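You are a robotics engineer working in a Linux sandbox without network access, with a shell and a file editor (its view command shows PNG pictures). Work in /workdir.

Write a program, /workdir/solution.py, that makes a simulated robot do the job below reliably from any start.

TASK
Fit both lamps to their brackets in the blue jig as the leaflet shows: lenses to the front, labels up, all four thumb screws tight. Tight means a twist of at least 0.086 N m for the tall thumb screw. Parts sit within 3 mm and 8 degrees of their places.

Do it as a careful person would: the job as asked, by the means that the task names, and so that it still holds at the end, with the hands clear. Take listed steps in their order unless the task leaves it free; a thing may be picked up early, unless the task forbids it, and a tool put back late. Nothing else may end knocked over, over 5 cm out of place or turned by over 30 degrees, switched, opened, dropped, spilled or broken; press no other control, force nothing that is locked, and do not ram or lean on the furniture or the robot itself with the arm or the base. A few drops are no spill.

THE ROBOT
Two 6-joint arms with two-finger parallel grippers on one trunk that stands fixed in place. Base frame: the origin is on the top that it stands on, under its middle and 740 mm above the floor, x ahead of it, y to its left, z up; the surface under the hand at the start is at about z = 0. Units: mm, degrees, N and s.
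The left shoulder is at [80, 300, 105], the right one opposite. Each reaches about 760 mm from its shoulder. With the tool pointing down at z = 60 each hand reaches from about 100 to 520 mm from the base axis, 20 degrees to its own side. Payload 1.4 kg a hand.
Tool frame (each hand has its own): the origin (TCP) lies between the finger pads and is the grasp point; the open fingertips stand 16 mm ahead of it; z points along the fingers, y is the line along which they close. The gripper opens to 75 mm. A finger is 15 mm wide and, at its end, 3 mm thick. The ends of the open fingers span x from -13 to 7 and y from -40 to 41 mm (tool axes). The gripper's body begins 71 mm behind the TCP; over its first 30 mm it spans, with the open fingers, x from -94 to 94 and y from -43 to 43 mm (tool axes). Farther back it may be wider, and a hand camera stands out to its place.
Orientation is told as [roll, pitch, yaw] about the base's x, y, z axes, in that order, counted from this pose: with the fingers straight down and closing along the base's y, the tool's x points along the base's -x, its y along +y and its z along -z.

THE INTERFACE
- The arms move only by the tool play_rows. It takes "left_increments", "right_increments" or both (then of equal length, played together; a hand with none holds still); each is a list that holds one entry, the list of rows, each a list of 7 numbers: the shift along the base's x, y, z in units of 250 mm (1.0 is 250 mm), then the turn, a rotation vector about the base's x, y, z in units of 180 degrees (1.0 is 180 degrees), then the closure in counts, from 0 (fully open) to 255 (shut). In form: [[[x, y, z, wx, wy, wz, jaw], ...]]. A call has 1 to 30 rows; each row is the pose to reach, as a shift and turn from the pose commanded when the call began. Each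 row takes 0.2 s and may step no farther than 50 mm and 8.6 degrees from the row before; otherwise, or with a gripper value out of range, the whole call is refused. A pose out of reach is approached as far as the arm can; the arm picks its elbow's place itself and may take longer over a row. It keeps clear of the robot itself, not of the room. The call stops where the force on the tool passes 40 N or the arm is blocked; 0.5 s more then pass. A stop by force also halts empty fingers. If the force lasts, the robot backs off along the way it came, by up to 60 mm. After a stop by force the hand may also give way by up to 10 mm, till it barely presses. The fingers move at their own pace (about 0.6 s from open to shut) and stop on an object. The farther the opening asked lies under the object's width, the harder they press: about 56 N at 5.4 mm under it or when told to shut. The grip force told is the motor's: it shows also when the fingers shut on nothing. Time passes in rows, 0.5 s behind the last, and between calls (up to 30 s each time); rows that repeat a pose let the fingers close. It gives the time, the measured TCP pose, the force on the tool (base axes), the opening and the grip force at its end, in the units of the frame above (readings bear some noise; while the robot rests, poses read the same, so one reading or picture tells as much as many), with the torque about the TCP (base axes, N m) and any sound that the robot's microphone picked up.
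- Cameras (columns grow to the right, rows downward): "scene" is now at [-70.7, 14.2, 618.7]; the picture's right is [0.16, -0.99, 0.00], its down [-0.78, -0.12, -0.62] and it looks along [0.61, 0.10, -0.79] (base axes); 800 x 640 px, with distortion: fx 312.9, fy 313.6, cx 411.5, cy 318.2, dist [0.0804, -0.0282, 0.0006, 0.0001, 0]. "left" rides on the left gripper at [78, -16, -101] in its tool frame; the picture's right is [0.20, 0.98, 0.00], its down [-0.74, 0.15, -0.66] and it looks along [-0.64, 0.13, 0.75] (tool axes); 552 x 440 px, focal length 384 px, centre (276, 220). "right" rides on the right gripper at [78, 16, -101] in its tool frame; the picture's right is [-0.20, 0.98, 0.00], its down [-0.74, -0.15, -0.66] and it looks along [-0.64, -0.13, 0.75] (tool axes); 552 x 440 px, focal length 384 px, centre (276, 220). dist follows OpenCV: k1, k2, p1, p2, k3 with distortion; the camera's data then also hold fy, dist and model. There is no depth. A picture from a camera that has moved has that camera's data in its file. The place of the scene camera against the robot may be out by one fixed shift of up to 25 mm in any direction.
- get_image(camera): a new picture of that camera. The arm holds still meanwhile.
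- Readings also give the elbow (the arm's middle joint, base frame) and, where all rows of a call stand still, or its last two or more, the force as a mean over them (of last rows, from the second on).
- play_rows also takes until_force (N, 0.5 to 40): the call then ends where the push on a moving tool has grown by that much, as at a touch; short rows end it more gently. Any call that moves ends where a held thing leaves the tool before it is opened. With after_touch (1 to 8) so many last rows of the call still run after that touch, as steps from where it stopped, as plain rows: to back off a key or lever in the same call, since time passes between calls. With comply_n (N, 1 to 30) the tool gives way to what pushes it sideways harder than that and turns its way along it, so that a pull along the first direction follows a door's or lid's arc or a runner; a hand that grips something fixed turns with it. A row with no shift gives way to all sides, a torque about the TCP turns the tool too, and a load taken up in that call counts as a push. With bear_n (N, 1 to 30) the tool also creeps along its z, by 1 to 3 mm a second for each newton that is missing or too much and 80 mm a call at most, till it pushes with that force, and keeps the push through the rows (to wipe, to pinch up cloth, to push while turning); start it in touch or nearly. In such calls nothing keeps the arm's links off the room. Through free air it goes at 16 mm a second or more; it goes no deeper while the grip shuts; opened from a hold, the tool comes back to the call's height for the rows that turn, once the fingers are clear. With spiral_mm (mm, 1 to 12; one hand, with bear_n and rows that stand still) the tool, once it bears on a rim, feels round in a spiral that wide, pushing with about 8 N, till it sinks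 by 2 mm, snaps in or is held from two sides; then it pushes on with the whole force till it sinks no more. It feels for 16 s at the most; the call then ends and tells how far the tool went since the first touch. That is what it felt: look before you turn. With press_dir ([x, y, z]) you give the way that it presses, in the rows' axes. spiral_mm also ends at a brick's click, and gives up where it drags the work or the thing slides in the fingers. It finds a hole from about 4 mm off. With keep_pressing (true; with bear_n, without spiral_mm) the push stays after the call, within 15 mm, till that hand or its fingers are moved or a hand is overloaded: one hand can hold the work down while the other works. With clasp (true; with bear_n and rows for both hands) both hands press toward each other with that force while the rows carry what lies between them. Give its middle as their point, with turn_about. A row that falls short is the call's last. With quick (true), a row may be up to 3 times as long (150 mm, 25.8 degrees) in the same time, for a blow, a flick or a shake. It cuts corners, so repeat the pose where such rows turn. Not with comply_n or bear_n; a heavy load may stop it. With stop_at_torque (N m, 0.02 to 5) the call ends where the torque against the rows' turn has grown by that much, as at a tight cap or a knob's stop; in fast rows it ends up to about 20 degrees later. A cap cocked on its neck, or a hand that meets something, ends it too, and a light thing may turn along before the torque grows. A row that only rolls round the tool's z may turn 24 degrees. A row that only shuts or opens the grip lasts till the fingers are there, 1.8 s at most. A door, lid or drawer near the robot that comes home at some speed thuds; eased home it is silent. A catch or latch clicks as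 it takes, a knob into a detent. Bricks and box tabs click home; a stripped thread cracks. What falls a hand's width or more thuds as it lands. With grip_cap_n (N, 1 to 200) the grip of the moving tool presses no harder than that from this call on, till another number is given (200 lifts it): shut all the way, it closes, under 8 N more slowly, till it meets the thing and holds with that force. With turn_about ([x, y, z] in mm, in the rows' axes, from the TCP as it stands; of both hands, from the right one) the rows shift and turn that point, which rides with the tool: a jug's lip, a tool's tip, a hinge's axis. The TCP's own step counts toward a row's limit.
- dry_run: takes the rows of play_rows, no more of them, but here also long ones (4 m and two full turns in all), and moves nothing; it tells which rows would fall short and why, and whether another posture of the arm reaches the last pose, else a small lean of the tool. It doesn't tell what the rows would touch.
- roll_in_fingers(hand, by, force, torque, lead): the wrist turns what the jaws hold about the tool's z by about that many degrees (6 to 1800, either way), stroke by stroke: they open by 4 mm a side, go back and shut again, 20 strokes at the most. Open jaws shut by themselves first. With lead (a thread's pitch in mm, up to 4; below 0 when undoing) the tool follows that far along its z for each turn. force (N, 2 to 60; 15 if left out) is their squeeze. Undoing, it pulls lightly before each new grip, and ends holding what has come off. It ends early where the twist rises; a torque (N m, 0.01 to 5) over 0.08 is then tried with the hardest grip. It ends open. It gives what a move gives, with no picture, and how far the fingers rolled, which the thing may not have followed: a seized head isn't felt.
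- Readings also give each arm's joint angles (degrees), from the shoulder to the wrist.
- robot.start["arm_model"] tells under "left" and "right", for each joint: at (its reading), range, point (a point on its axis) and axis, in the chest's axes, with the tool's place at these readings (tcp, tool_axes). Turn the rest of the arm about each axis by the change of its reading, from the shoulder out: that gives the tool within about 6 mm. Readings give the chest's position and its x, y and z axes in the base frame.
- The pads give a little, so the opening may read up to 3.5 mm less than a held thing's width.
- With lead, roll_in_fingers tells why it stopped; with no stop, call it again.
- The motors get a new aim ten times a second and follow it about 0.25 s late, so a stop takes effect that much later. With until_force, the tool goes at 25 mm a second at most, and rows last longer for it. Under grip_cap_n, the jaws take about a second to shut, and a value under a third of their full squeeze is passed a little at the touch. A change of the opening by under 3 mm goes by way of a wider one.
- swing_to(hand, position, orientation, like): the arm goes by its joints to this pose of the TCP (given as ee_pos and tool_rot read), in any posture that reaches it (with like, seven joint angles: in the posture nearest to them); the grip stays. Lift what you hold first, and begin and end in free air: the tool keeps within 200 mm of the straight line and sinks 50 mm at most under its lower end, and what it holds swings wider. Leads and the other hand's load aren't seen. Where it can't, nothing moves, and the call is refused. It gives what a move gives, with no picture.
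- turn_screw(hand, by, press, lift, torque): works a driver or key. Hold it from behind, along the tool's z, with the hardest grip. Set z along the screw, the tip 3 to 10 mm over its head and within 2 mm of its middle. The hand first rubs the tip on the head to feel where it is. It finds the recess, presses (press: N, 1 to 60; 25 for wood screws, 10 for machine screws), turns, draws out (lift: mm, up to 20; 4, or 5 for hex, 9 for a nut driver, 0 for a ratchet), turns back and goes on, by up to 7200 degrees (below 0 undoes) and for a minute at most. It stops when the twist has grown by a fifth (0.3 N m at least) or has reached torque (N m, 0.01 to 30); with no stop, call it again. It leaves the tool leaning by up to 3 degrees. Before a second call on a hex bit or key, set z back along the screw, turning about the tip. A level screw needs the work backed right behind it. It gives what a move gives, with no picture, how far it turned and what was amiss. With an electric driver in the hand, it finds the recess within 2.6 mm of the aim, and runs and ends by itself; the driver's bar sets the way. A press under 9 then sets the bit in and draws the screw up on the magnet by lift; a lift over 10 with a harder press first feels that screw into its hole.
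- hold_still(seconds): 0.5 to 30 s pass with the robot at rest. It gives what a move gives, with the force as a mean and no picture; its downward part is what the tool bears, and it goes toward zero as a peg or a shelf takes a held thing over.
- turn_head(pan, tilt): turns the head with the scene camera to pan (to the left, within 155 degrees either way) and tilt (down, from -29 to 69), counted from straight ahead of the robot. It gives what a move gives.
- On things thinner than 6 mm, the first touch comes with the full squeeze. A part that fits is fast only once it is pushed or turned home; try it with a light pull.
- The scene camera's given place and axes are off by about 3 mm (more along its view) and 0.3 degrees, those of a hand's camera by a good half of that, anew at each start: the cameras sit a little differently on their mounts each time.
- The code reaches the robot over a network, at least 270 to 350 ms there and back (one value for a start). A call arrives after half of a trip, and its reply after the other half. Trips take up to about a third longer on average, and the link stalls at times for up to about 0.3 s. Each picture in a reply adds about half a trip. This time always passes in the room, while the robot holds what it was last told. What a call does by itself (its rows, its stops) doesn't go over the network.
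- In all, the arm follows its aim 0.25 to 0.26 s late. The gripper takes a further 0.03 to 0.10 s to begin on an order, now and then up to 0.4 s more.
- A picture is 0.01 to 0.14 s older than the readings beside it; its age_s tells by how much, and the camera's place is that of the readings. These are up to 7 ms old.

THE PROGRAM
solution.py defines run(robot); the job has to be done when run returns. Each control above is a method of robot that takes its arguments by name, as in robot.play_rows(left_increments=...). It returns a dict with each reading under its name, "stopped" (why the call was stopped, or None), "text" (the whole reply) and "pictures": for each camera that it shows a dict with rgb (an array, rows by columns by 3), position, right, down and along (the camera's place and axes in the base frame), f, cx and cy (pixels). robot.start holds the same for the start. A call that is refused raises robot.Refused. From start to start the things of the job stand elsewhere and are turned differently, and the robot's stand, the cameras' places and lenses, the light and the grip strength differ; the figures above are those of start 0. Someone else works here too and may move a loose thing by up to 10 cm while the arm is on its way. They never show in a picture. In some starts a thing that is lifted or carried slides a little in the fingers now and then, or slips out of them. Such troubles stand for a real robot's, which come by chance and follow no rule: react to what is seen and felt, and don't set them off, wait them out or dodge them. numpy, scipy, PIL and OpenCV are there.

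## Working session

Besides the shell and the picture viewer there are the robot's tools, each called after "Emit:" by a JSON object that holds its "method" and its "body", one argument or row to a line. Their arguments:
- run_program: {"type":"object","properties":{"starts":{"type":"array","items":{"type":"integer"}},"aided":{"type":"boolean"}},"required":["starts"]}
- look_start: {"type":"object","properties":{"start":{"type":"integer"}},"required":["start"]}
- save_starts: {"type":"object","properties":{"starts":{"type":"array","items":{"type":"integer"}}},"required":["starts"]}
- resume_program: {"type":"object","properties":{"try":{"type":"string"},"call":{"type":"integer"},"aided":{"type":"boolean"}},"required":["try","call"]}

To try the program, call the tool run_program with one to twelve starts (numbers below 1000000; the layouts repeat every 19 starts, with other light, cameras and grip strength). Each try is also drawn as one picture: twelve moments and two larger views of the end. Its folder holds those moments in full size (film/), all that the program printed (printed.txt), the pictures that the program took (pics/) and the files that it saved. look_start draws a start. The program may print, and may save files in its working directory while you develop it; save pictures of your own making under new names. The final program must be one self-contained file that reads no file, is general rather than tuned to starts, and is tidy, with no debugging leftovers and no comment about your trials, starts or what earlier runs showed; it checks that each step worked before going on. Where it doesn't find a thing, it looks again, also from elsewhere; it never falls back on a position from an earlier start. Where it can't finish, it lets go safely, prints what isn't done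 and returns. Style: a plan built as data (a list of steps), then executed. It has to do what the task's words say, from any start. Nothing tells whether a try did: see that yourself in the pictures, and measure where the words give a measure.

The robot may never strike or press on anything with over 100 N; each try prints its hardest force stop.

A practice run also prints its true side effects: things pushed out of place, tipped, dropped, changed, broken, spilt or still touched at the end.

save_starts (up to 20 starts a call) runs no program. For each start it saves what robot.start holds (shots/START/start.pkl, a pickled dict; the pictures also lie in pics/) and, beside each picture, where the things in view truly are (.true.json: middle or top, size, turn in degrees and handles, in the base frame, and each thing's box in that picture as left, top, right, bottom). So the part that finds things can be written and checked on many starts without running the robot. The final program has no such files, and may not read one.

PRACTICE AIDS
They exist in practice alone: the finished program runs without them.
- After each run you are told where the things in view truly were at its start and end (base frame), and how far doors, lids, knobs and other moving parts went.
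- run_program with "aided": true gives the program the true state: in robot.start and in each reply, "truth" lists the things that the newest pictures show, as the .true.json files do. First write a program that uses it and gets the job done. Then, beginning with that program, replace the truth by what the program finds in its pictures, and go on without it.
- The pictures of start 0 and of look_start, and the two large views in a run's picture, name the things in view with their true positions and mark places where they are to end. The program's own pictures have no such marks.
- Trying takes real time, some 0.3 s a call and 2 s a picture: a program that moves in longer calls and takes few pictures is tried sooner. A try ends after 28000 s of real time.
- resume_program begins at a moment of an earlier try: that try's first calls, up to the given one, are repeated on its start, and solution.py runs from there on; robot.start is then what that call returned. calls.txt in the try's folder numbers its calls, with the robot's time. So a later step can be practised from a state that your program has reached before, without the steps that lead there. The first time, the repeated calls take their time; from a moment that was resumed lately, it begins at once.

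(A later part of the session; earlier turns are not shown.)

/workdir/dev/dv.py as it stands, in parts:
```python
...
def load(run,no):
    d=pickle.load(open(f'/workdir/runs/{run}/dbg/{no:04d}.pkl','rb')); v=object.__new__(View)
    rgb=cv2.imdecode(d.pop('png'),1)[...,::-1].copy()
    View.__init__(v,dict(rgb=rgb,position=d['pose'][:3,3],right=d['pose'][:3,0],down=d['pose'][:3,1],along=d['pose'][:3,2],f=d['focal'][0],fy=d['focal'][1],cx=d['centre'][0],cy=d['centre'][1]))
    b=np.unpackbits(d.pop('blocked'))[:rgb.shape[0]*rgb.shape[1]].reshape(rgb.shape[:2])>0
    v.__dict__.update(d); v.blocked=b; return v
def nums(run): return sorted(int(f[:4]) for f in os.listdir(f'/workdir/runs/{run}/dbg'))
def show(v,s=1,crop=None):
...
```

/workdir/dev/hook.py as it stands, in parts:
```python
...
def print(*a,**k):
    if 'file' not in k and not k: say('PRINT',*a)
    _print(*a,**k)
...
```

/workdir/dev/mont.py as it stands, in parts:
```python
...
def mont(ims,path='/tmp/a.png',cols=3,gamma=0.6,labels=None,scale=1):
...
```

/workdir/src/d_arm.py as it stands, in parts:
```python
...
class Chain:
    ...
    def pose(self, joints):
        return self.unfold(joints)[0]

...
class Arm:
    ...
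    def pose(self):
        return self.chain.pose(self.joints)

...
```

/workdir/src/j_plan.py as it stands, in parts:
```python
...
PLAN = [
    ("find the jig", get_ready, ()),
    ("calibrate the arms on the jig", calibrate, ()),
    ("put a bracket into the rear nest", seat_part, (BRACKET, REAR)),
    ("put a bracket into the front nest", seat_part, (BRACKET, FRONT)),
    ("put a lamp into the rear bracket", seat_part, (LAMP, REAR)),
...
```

```bash
cd /workdir
grep -E "NOTE|PRINT" runs/029_start22/log.txt | sed -n 3,20p | cut -c1-220; grep -A1 "body" runs/029_start22/log.txt runs/029_start29/log.txt | grep play\ l | cut -c1-200; python - <<'E'
import pickle,numpy as np
s=pickle.load(open('/workdir/shots/0/start.pkl','rb'))
m=s['arm_model']['left']
for k in m: print(k,np.round(m[k],2).tolist())
E
cat dev/x15.py dev/t_self2.py | head -70; grep -B12 "STOPPED" runs/029_start26/log.txt | cut -c1-200
```

```text
[340 979s]   NOTE play_rows {'right hand out of reach, approached as far as the arm can': 'row 2 (row 2: joint 4 at its end (1 is at the shoulder); short by 14.0 mm and 0.0 degrees)'}
[341 980s] PRINT Could not fit and tighten the front lamp's left screw: row 1 steps farther than a row can; nothing moved.
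[343 982s]   NOTE play_rows {'right hand out of reach, approached as far as the arm can': 'row 1 (row 1: joint 4 at its end (1 is at the shoulder); short by 8.0 mm and 3.0 degrees)'}
[345 985s]   NOTE play_rows {'right hand out of reach, approached as far as the arm can': 'row 1 (row 1: joint 4 at its end (1 is at the shoulder); short by 19.0 mm and 1.0 degrees)'}
[362 1037s]   NOTE play_rows {'left hand out of reach, approached as far as the arm can': "row 7 (row 7: the arm would meet the robot's body; short by 7.0 mm and 3.0 degrees)"}
[363 1038s] PRINT Could not fit and tighten the front lamp's left screw: the left hand was stopped: it would meet the robot.
[366 1042s]   NOTE play_rows {'left hand out of reach, approached as far as the arm can': "row 1 (row 1: the arm would meet the robot's body; short by 4.0 mm and 1.0 degrees)"}
[367 1043s] PRINT Could not fit and tighten the front lamp's left screw: the left hand was stopped: it would meet the robot.
runs/029_start22/log.txt-[363 1038s]     play l 15 at [182.35  -9.85  52.66] q-cmd [ 0.38 -1.51 -0.98  0.85 -0.6   0.56] open 38.1 0.0 F [1.2, 0.0, -0.7]
runs/029_start22/log.txt-[367 1043s]     play l 9 at [179.65 -11.04  54.84] q-cmd [-1.02  1.26  1.45 -3.22 -0.03 -1.4 ] open 58.0 0.2 F [0.9, -0.1, 0.4]
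runs/029_start29/log.txt-[72 172s]     play l 15 at [139.94 190.46 116.79] q-cmd [-0.04 -0.03 -1.16 -0.71 -0.69 -0.22] open 74.5 0.1 F [0.5, 0.3, -0.5]
runs/029_start29/log.txt-[82 192s]     play l 19 at [148.76 197.51 117.75] q-cmd [-4.73  0.77 -1.74 -0.62 -0.9  -2.92] open 74.5 0.0 F [0.2, -0.1, -0.3]
runs/029_start29/log.txt-[92 213s]     play l 19 at [147.93 197.18 120.03] q-cmd [-4.22  0.59 -2.18 -0.11 -0.76 -2.53] open 74.5 0.1 F [0.5, 0.3, 0.1]
at [0.64, 25.19, 0.0, 76.65, 78.79, 89.17, 0.93]
range [[-148.0, 173.0], [-88.0, 118.0], [0.0, 0.0], [2.0, 175.0], [-88.0, 88.0], [2.0, 178.0], [-118.0, 118.0]]
point [[60.0, 300.0, -40.9], [80.0, 299.8, 0.0], [80.0, 299.8, 0.0], [192.4, 298.5, 238.9], [444.4, 295.7, 247.4], [483.1, 295.3, 172.9], [443.2, 295.2, 138.1]]
axis [[0.0, 0.0, -1.0], [0.01, 1.0, 0.0], [0.0, 0.0, 0.0], [0.01, 1.0, 0.0], [0.01, 1.0, 0.0], [1.0, -0.01, -0.01], [0.01, 0.01, 1.0]]
def main(robot):
    cell=Cell(robot); cell.jig=shift(299,20,62)
    for a in cell.arms.values():
        a.sync(); a.move(shift(-70, 0, 90) @ turn_in_place(a.pose, Y, -15), pace=25); cell.park(a)
    arm=cell.left; cell.travel(arm,np.array([10*arm.chain.axes[0,2],15,75,60,90,0.])); rng=np.random.default_rng(0); out=[]
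    while len(out)<420:
        if len(out)%3:
            r=rng.uniform(60,220); a=np.radians(rng.uniform(-80,70)); p=[80+r*np.cos(a),300+r*np.sin(a),rng.uniform(15,180)]
        else: p=[rng.uniform(20,200),rng.uniform(-260,150),rng.uniform(15,150)]; a=np.arctan2(p[1]-300,p[0]-80)
        T=shift(p)@turn(Z,np.degrees(a)+rng.uniform(-100,100))@turn(Y,-rng.uniform(-25,50))@DOWN
        q,miss=arm.chain.solve(T,np.array([np.degrees(a)*arm.chain.axes[0,2],25,80,60,90,0]),5)
        if miss>.5: continue
        path=arm.joints+(q-arm.joints)*(1-(1-np.arange(1,25)/24)**1.6)[:,None]
        st=[gap(arm.chain.pose(x),arm.aim) for x in path]
        if max(norm(s[3:]) for s in st)>170: continue
        try: o=robot.r.dry_run(left_increments=[[[*(s[:3]/250),*(s[3:]/180),0] for s in st]])
        except Exception as e: say(e); continue
        out.append((path,{k:v for k,v in o.items() if 'short' in k or 'reach' in k}))
    _pk.dump((out,cell.right.joints),open('dry.pkl','wb'))
    for p,o in out[:8]: tell(str(o)[:400])
from t_reach import *
good,bad=pickle.load(open('/tmp/self.pkl','rb')); cell=truecell(0); arm=cell.left
def seg(p,a,b):
    t=np.clip((p-a)@(b-a)/((b-a)@(b-a)),0,1); return norm(p-a-t[:,None]*(b-a),axis=1).min()
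H=np.vstack([hand_points(arm),finger_points(75)])
def feat(q):
    T,P,A=arm.chain.unfold(q); p=apply(T,H); pl=np.vstack([p,P[3:6]])
    return [seg(p,P[0]*[1,1,0],P[0]+[0,0,30]),seg(p,P[1],P[2]),seg(pl,np.array([-40.,0,0]),np.array([-40.,0,600])),seg(pl,np.array([60.,-300,0]),np.array([60.,-300,200]))]
G=np.array([feat(q) for q in good]); B=np.array([feat(q) for q in bad])
best=[]
for r in product(range(30,100,5),range(30,90,5),range(30,130,10),(60,)):
    mb=(B>r).all(1).sum(); mg=(G<r).any(1).sum(); best.append((mb*25+mg,mb,mg,r))
for b in sorted(best)[:6]: print(b)
r=sorted(best)[0][3]
for q,f in zip(bad,B):
    if (f>r).all(): print(q.round(0),f.round(0),arm.chain.pose(q)[:3,3].round(0))
print(np.percentile(G,[0,1,3],axis=0).round(0))
[99 234s]   settle left 1 calls [-0.15 -1.    0.16 -0.11  0.09 -0.18] bias [ 0.08 -0.47 -0.02 -0.05  0.09  0.  ]
[100 234s]   sight LAMP share 0.91 n 302 at [360.22 129.64  34.63] moved [-0.77 -1.49 -0.7   0.07 -0.26 -0.69]
[100 234s] > take
[101 238s]     play l 10 at [341.36 127.62  87.46] q-cmd [-0.08 -0.28  0.34 -0.29 -0.05 -0.02] open 74.9 0.0 F [-0.5, 0.2, -0.1]
[101 238s]   settle left 1 calls [-0.1   0.44 -0.16  0.   -0.11 -0.04] bias [ 0.09 -0.41 -0.11  0.03  0.08  0.04]
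[102 243s]     play l 13 at [352.23 129.24  64.72] q-cmd [ 0.06 -0.37  0.11  0.09  0.09 -0.3 ] open 74.9 0.2 F [0.0, -0.5, -0.5]
[102 243s]   ease left [-0.63  0.55  1.42  0.11 -0.17 -0.29] 
[103 245s]     play l 1 at [352.13 129.04  64.71] q-cmd [ 0.1  -0.36  0.1   0.1   0.11 -0.26] open 71.3 56.1 F [0.7, -0.8, -0.3]
[104 247s]     play l 6 at [351.88 129.82 110.5 ] q-cmd [-0.09  0.7   1.74 -0.96 -0.22 -0.12] open 71.3 56.2 F [-0.1, -0.2, -4.7]
[105 247s]   sight LAMP share 0.85 n 316 at [360.27 130.88  79.91] moved [ 0.89 -0.18 -0.78 -0.14 -0.16  0.65]
[105 247s] TAKEN [-0.64 -0.29  1.69 -0.15 -0.14 -0.65] 71.3
[105 247s] > lower_into
[106 251s] STOPPED play_rows: stopped in row 14 (left hand): the held thing left the tool; the commanded pose is now the measured oneTraceback (most recent call last):
  File "<stdin>", line 4, in <module>
    return _wrapfunc(a, 'round', decimals=decimals, out=out)
    return _wrapit(obj, method, *args, **kwds)
    result = getattr(arr, method)(*args, **kwds)
numpy._core._exceptions._UFuncOutputCastingError: Cannot cast ufunc 'multiply' output from dtype('float64') to dtype('bool') with casting rule 'same_kind'
```

```bash
cd /workdir; grep -h "TAKEN" runs/02[59]_start*/log.txt | awk '$NF>30' | cut -c1-100; echo; grep -hE "sight (LAMP|BRACKET|SCREW)" runs/029_start*/log.txt | python -c "
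import sys,re,numpy as np
for l in sys.stdin:
    m=np.array(l.split('moved')[1].strip(' []\n').split(),float); at=np.array(l.split(' at ')[1].split(']')[0].strip(' [').split(),float)
    if at[2]>44 and (np.abs(m[:3]).max()>2.5 or np.abs(m[3:]).max()>3): print(l.strip()[:150])
"; sed -n '/\[346 /,$p' runs/029_start22/log.txt | grep -v "  SCREW\|  LAMP\|  BRACKET" | cut -c1-190;  sed -n '/===== 6/,/PICKED/p' runs/029_start31/log.txt | cut -c1-190
```

```text
[111 272s] TAKEN [-1.33 -0.1  -0.16 -0.46 -0.03 -0.21] 71.2
[138 344s] TAKEN [-0.77 -1.75  3.28  6.29  6.45 -1.83] 69.5
[125 297s] TAKEN [ 2.01 -0.41  0.56  0.16 -0.33  0.17] 71.3
[153 372s] TAKEN [-2.1  -0.41 -2.87  0.25 -0.39 -0.15] 71.6
[101 258s] TAKEN [ 0.12 -0.01  2.41 -1.68  0.05 -1.69] 71.0
[128 333s] TAKEN [-0.11 -0.43  0.89  0.28 -0.33 -0.31] 71.2
[133 333s] TAKEN [-1.84 -0.5   0.29  0.07 -0.1  -0.49] 71.1
[161 407s] TAKEN [-0.94 -0.36  0.65  0.27  0.16 -0.04] 71.3
[177 446s] TAKEN [-0.17 -0.16  1.67 -0.32 -0.06 -1.09] 67.6
[107 258s] TAKEN [ 0.24 -0.31  1.14 -0.14  0.27 -0.22] 71.3
[135 333s] TAKEN [-0.02 -0.31 -1.08 -0.01 -0.42 -0.13] 71.3
[106 254s] TAKEN [-3.25 -0.44 -0.37  0.1  -0.02 -0.5 ] 71.3
[132 319s] TAKEN [-1.25 -0.24  0.92 -0.13 -0.28  0.24] 71.3
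[106 260s] TAKEN [-0.78 -0.4   0.66  0.31  0.29  0.05] 71.1
[133 326s] TAKEN [-0.58 -0.3   0.69  0.09 -0.41  0.14] 71.1
[105 247s] TAKEN [-0.64 -0.29  1.69 -0.15 -0.14 -0.65] 71.3
[123 291s] TAKEN [-0.88 -0.21  1.04 -0.19  0.23 -0.58] 71.3
[121 281s] TAKEN [-0.99 -0.35  1.03  0.45 -0.03  0.17] 71.1
[149 356s] TAKEN [-0.05 -0.31  0.09  0.27 -0.16  0.19] 71.1

[112 272s]   sight LAMP share 0.75 n 258 at [442.09  45.24 146.27] moved [-1.72 -0.06  3.66  0.16  0.    0.15]
[112 272s]   sight LAMP share 0.75 n 259 at [442.12  45.24 146.24] moved [-3.8  -0.22  8.15  0.17  0.02  0.16]
[112 272s]   sight LAMP share 0.75 n 257 at [442.03  45.23 146.28] moved [ 2.49  0.25  2.    0.79 -8.93  0.11]
[112 272s]   sight LAMP share 0.75 n 258 at [442.07  45.23 146.28] moved [-4.25 -0.25  1.18 -0.52  8.97  0.12]
[137 339s]   sight LAMP share 0.76 n 249 at [305.71  35.03 165.4 ] moved [-0.49  0.07  3.85  0.01 -0.77  0.15]
[137 339s]   sight LAMP share 0.76 n 249 at [305.73  35.03 165.38] moved [-1.83  0.15  8.64  0.01 -0.76  0.16]
[137 339s]   sight LAMP share 0.76 n 249 at [305.65  35.05 165.44] moved [ 3.01  0.22  1.96  0.55 -9.73  0.44]
[137 339s]   sight LAMP share 0.76 n 249 at [305.7   35.02 165.41] moved [-2.93 -0.13  1.47 -0.48  8.2  -0.13]
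[108 259s]   sight LAMP share 0.79 n 278 at [434.15  19.32 165.42] moved [-1.74  0.01  3.62  0.07 -0.08 -0.08]
[108 259s]   sight LAMP share 0.79 n 278 at [434.17  19.32 165.41] moved [-3.93  0.05  8.1   0.07 -0.07 -0.07]
[108 259s]   sight LAMP share 0.79 n 278 at [434.14  19.32 165.42] moved [ 2.16 -0.01  2.5   0.04 -9.07 -0.01]
[108 259s]   sight LAMP share 0.80 n 278 at [434.15  19.32 165.43] moved [-3.76 -0.01  0.71  0.11  8.9  -0.14]
[110 264s]   sight LAMP share 0.76 n 257 at [432.81  19.49 149.37] moved [-1.52  0.07  3.57  0.06 -0.07  0.24]
[110 264s]   sight LAMP share 0.76 n 257 at [432.8   19.48 149.37] moved [-3.63  0.05  8.1   0.05 -0.07  0.2 ]
[110 264s]   sight LAMP share 0.76 n 258 at [432.76  19.48 149.39] moved [ 2.32  0.04  2.38  0.   -9.05  0.17]
[110 264s]   sight LAMP share 0.76 n 258 at [432.81  19.49 149.37] moved [-3.58  0.08  0.7   0.07  8.92  0.25]
[134 324s]   sight LAMP share 0.75 n 246 at [295.91  17.26 164.35] moved [-1.18  0.17  3.54  0.05  0.57 -0.02]
[134 324s]   sight LAMP share 0.75 n 246 at [295.96  17.26 164.3 ] moved [-2.53  0.38  8.28  0.06  0.57  0.05]
[134 324s]   sight LAMP share 0.75 n 246 at [295.88  17.25 164.37] moved [ 2.63  0.04  1.92 -0.08 -8.41  0.29]
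[134 324s]   sight LAMP share 0.75 n 246 at [295.91  17.25 164.35] moved [-3.82  0.09  0.82  0.18  9.55 -0.39]
[110 270s]   sight LAMP share 0.73 n 247 at [426.02  14.87 148.16] moved [-1.69  0.04  3.54  0.06  0.17 -0.06]
[110 270s]   sight LAMP share 0.73 n 247 at [426.04  14.88 148.13] moved [-3.78  0.04  8.05  0.08  0.19 -0.05]
[110 270s]   sight LAMP share 0.73 n 248 at [425.97  14.87 148.17] moved [ 2.39 -0.01  1.98 -0.06 -8.79 -0.14]
[110 270s]   sight LAMP share 0.73 n 246 at [426.02  14.87 148.15] moved [-4.06  0.08  0.97  0.19  9.16 -0.01]
[135 331s]   sight LAMP share 0.77 n 252 at [291.29  14.83 164.4 ] moved [-0.39  0.12  3.62  0.02 -0.58  0.01]
[135 331s]   sight LAMP share 0.77 n 252 at [291.32  14.83 164.37] moved [-1.73  0.36  8.39  0.01 -0.55  0.  ]
[135 331s]   sight LAMP share 0.77 n 251 at [291.29  14.83 164.4 ] moved [ 3.42 -0.08  1.86 -0.28 -9.56  0.37]
[135 331s]   sight LAMP share 0.77 n 251 at [291.32  14.82 164.39] moved [-3.02  0.08  1.03  0.27  8.39 -0.39]
[127 300s]   sight LAMP share 0.78 n 271 at [435.3   17.51 147.4 ] moved [-1.72 -0.01  3.66 -0.02 -0.05 -0.21]
[127 300s]   sight LAMP share 0.78 n 272 at [435.33  17.51 147.39] moved [-3.82  0.02  8.18  0.   -0.05 -0.19]
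[127 300s]   sight LAMP share 0.78 n 272 at [435.25  17.5  147.42] moved [ 2.42 -0.08  2.2  -0.18 -9.02 -0.24]
[127 300s]   sight LAMP share 0.78 n 272 at [435.32  17.52 147.4 ] moved [-4.09  0.02  1.    0.13  8.93 -0.2 ]
[164 396s]   sight LAMP share 0.81 n 143 at [312.88 121.53 110.09] moved [ 2.4  -0.53  0.9  -0.19 -4.69  0.59]
[346 986s]     play r 3 at [ 372.63 -216.09  100.59] q-cmd [-2.66  3.54  4.51 -2.88 -1.03 -0.29] open 19.5 59.6 F [0.1, -0.5, 0.1]
[346 986s] > survey
[347 992s]     play r 25 at [ 256.98 -584.81  188.31] q-cmd [-0.06  0.12  0.47  0.54  0.38 -0.72] open 19.5 59.9 F [0.6, 0.9, -1.7]
[349 993s] TRUTH [('bracket', [299, 20, 90], -90.0, 0), ('lamp', [441, 20, 108], -90.0, 90), ('bracket', [435, 20, 90], -90.0, 1), ('lamp', [305, 20, 108], -90.0, 90), ('screw', [389, -330, 
[349 993s] > stand_screw
[350 1000s]     play r 25 at [186.56  -3.07  82.35] q-cmd [-0.1  -0.06 -0.65  1.16  0.49 -0.62] open 19.5 60.1 F [-0.3, 0.0, 0.1]
[351 1005s]     play r 16 at [187.36  -2.47  34.39] q-cmd [-0.35 -0.02 -0.15  0.32 -0.04 -0.19] open 19.5 60.2 F [-1.0, -0.2, -0.5]
[351 1005s]   settle right 1 calls [ 1.36 -0.75  0.99  0.07 -0.06 -0.19] bias [ 0.01 -0.26 -0.37  0.14 -0.13 -0.07]
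[352 1008s]     play r 11 at [187.17  -0.65  25.9 ] q-cmd [-0.33 -0.37 -0.64  0.95 -0.65 -0.27] open 19.5 60.0 F [1.3, 0.2, 1.3]
[352 1008s]   ease right [1.18 1.07 5.49 0.65 0.3  0.02] 
[352 1008s]   FELT 0.5
[353 1010s]     play r 7 at [187.02  -1.07  26.58] q-cmd [-0.16  0.13  0.04 -0.38 -0.17 -0.19] open 19.5 60.0 F [-0.7, -1.0, 0.0]
[353 1010s]   ease right [ 1.03  0.65  0.15  0.41 -0.1   0.04] 
[354 1011s]     play r 1 at [186.37  -0.77  26.79] q-cmd [-0.03  0.09  0.03 -0.34 -0.17 -0.15] open 38.4 0.2 F [-1.7, -0.6, -1.3]
[355 1014s]     play r 10 at [187.51  -0.98  85.69] q-cmd [-0.24  0.72  0.73 -0.66 -0.12 -0.28] open 38.4 0.1 F [-0.4, -0.3, -2.5]
[356 1014s] STOOD [185.96   1.62  12.5 ] [('screw', [180, -10, 9], 141.0, 0)]
[357 1021s]     play r 27 at [ 256.53 -581.51  193.88] q-cmd [-0.34 -0.98  0.49  0.8  -0.43  0.34] open 38.4 0.0 F [-0.7, 2.3, -1.9]
[357 1021s] > pick_screw
[359 1033s]     play l 28 at [181.92   2.67  83.96] q-cmd [ 0.15 -0.39 -0.69  1.25 -0.58  0.91] open 75.0 0.1 F [-0.4, -1.2, 1.0]
[360 1033s]   sight SCREW share 0.99 n 34 at [187.74  -5.19  13.56] moved [-0.24  0.09  1.06 -0.01 -0.    0.  ]
[361 1035s]     play l 1 at [181.91   2.77  83.86] q-cmd [ 0.15 -0.41 -0.65  1.22 -0.58  0.91] open 38.1 0.1 F [-0.3, 0.1, 0.8]
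[362 1037s]   NOTE play_rows {'left hand out of reach, approached as far as the arm can': "row 7 (row 7: the arm would meet the robot's body; short by 7.0 mm and 3.0 degrees)"}
[363 1038s]     play l 15 at [182.35  -9.85  52.66] q-cmd [ 0.38 -1.51 -0.98  0.85 -0.6   0.56] open 38.1 0.0 F [1.2, 0.0, -0.7]
[363 1038s] PRINT Could not fit and tighten the front lamp's left screw: the left hand was stopped: it would meet the robot.
[364 1040s]     play l 2 at [182.17 -10.06  52.87] q-cmd [ 0.03  0.03 -0.09  0.08  0.    0.04] open 38.1 0.0 F [0.2, 0.0, 0.3]
[365 1041s]     play l 1 at [182.08 -10.07  52.97] q-cmd [ 0.05  0.02 -0.11  0.11  0.    0.06] open 58.0 0.1 F [0.5, 0.7, -0.3]
[366 1042s]   NOTE play_rows {'left hand out of reach, approached as far as the arm can': "row 1 (row 1: the arm would meet the robot's body; short by 4.0 mm and 1.0 degrees)"}
[367 1043s]     play l 9 at [179.65 -11.04  54.84] q-cmd [-1.02  1.26  1.45 -3.22 -0.03 -1.4 ] open 58.0 0.2 F [0.9, -0.1, 0.4]
[367 1043s] PRINT Could not fit and tighten the front lamp's left screw: the left hand was stopped: it would meet the robot.
[367 1043s] GAVE UP 7
[164 396s] ===== 6 fit and tighten the rear lamp's left screw
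[164 396s] > pick_screw
[166 405s]     play l 32 at [242.09  23.83  81.98] q-cmd [ 0.26 -0.17 -0.5   1.09 -0.7   0.94] open 75.0 0.1 F [0.1, -0.3, 0.5]
[167 405s]   sight SCREW share 0.97 n 33 at [247.77  16.51  16.45] moved [-4.22  3.21  3.95 -0.   -0.    0.01]
[168 407s]     play l 1 at [242.14  22.81  82.27] q-cmd [ 0.29 -0.2  -0.55  0.89 -0.69  0.91] open 38.1 0.1 F [0.0, -1.7, 0.9]
[169 411s]     play l 14 at [245.38  16.46  43.82] q-cmd [ 0.02 -0.02  0.37 -0.35 -0.07 -0.02] open 38.1 0.1 F [0.2, -0.1, 0.5]
[169 411s]   settle left 1 calls [-0.47  0.47 -1.54  0.1  -0.01 -0.03] bias [-0.03 -0.4  -0.17 -0.03  0.04 -0.04]
[170 411s]   sight SCREW share 0.98 n 59 at [248.11  18.11  19.3 ] moved [ 0.35  1.6   2.85 -0.03  0.02 -0.  ]
[171 416s]     play l 17 at [245.41  16.8   28.46] q-cmd [ 0.34 -1.24 -0.75  1.84  0.43 -0.11] open 38.1 0.1 F [-2.3, 1.4, 5.0]
[171 416s]   ease left [-0.79 -0.8  10.25  0.   -0.44 -0.44] 
[171 416s]   FELT 5.3
[172 419s]     play l 11 at [246.54  15.81  37.77] q-cmd [ 0.08  0.19 -0.22 -0.15  0.23  0.11] open 38.1 0.2 F [-0.4, -1.0, -0.6]
[173 421s]     play l 9 at [246.44  17.9   37.69] q-cmd [-0.02 -0.12  0.18 -0.13  0.13 -0.01] open 38.1 0.0 F [-0.5, 0.0, -1.1]
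[173 421s]   settle left 2 calls [ 0.25  0.3   0.21  0.05 -0.22  0.02] bias [-0.1  -0.53 -0.06  0.   -0.18 -0.13]
[174 423s]     play l 1 at [246.36  17.59  37.69] q-cmd [-0.01 -0.15  0.18 -0.23  0.04 -0.06] open 19.2 56.9 F [1.1, 1.2, -0.2]
[175 426s]     play l 11 at [246.78  17.54  49.71] q-cmd [-0.07 -0.17  0.27 -0.39 -0.07 -0.15] open 19.2 56.9 F [-0.8, -2.0, -0.3]
[175 426s]   ease left [ 0.42 -0.05  0.02 -0.25 -0.06 -0.07] 
[176 427s]     play l 3 at [247.96  16.33  79.35] q-cmd [-0.16  0.63  0.7  -0.95 -0.07 -0.12] open 19.2 56.9 F [-0.3, 0.5, -2.0]
[177 427s]   sight SCREW share 0.83 n 27 at [249.01  16.52  65.31] moved [-0.98 -0.06 -1.13 -0.    0.    0.  ]
[178 427s] PICKED [-5.57 -0.21 11.69] 19.2 56.9 [248.54  16.65  66.61] [('screw', [238, 17, 50], 67.0, 2)]
```

```bash
cd /workdir/dev; ls ../runs/029_start22/film ../runs/029_start31/dbg | tr '\n' ' '; python -c "
from dv import *
from PIL import Image
import glob
f=sorted(glob.glob('/workdir/runs/029_start22/film/*.png'))[-1]
n=[k for k in nums('029_start31') if 164<k<180]; print(n)
ims=[np.array(Image.open(f).convert('RGB').resize((552,440)))]+[show(load('029_start31',k)) for k in n]+[show(load('029_start26',k)) for k in (100,105)]
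mont(ims,cols=3,gamma=1)
"
```

```text
../runs/029_start22/film: 00_0s.png 01_31s.png 02_84s.png 03_116s.png 04_172s.png 05_248s.png 06_392s.png 07_548s.png 08_660s.png 09_750s.png 10_928s.png 11_1043s.png  ../runs/029_start31/dbg: 0000.pkl 0002.pkl 0007.pkl 0012.pkl 0014.pkl 0016.pkl 0018.pkl 0020.pkl 0022.pkl 0024.pkl 0027.pkl 0029.pkl 0031.pkl 0033.pkl 0035.pkl 0038.pkl 0040.pkl 0042.pkl 0045.pkl 0052.pkl 0054.pkl 0056.pkl 0067.pkl 0069.pkl 0072.pkl 0079.pkl 0081.pkl 0083.pkl 0089.pkl 0092.pkl 0098.pkl 0100.pkl 0111.pkl 0113.pkl 0116.pkl 0121.pkl 0123.pkl 0125.pkl 0138.pkl 0140.pkl 0143.pkl 0149.pkl 0151.pkl 0153.pkl 0164.pkl 0167.pkl 0170.pkl 0177.pkl 0188.pkl 0246.pkl 0255.pkl 0278.pkl 0287.pkl [167, 170, 177]
```

View /tmp/a.png

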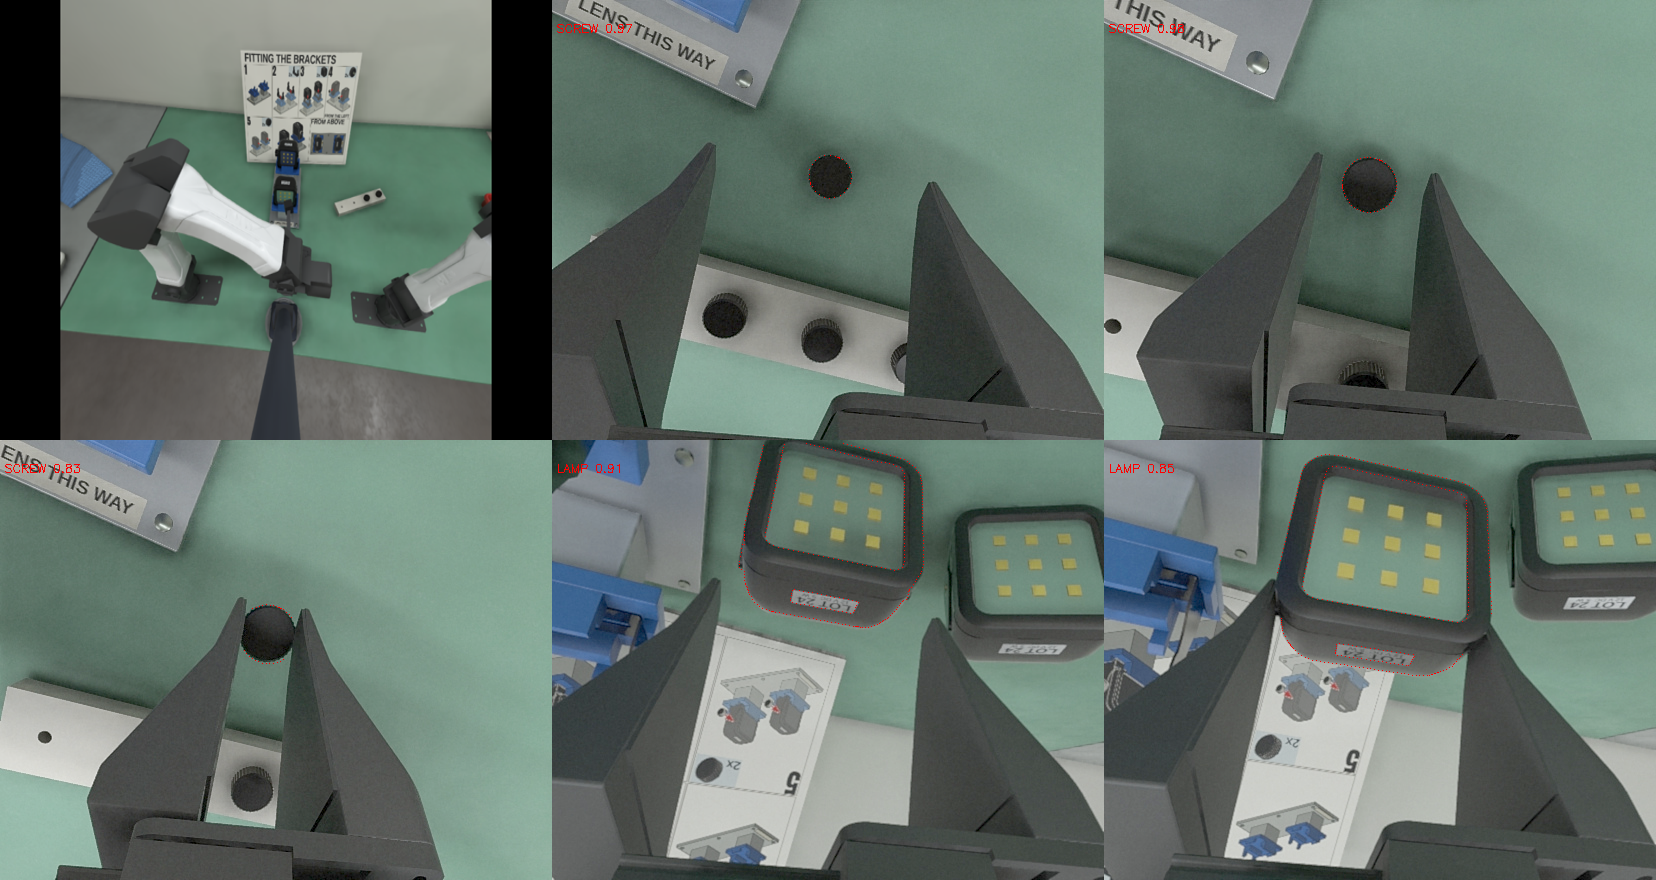

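```bash
cd /workdir; ls; wc -l src/*.py dev/*.py
```

```text
dev
pics
runs
shots
solution.py
src
start0
    84 src/a_geom.py
   237 src/b_vision.py
    59 src/c_parts.py
   237 src/d_arm.py
    93 src/e_find.py
   156 src/f_cell.py
   131 src/g_survey.py
   187 src/h_carry.py
   298 src/i_screws.py
    59 src/j_plan.py
    11 dev/an2.py
    33 dev/ba1.py
    28 dev/ba10.py
    23 dev/ba2.py
    24 dev/ba3.py
    24 dev/ba4.py
    27 dev/ba5.py
    27 dev/ba6.py
    18 dev/ba7.py
    53 dev/ba8.py
    14 dev/ba9.py
    44 dev/base.py
    27 dev/dv.py
    37 dev/e1.py
    40 dev/e2.py
    18 dev/e3.py
    33 dev/e4.py
    18 dev/f1.py
    22 dev/f2.py
    11 dev/fake.py
    24 dev/full.py
     2 dev/half.py
   166 dev/hook.py
    52 dev/lib.py
    19 dev/mont.py
    44 dev/mot.py
     3 dev/res.py
    12 dev/t_pick.py
    33 dev/t_reach.py
    17 dev/t_self.py
    17 dev/t_self2.py
   139 dev/vis.py
     5 dev/x1.py
    29 dev/x10.py
    27 dev/x11.py
    29 dev/x12.py
    28 dev/x13.py
    43 dev/x14.py
    20 dev/x15.py
    18 dev/x2.py
     8 dev/x3.py
    13 dev/x4.py
    42 dev/x5.py
    22 dev/x6.py
    21 dev/x7.py
    25 dev/x8.py
    11 dev/x9.py
    34 dev/xc.py
    15 dev/zoom.py
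  2991 total
```

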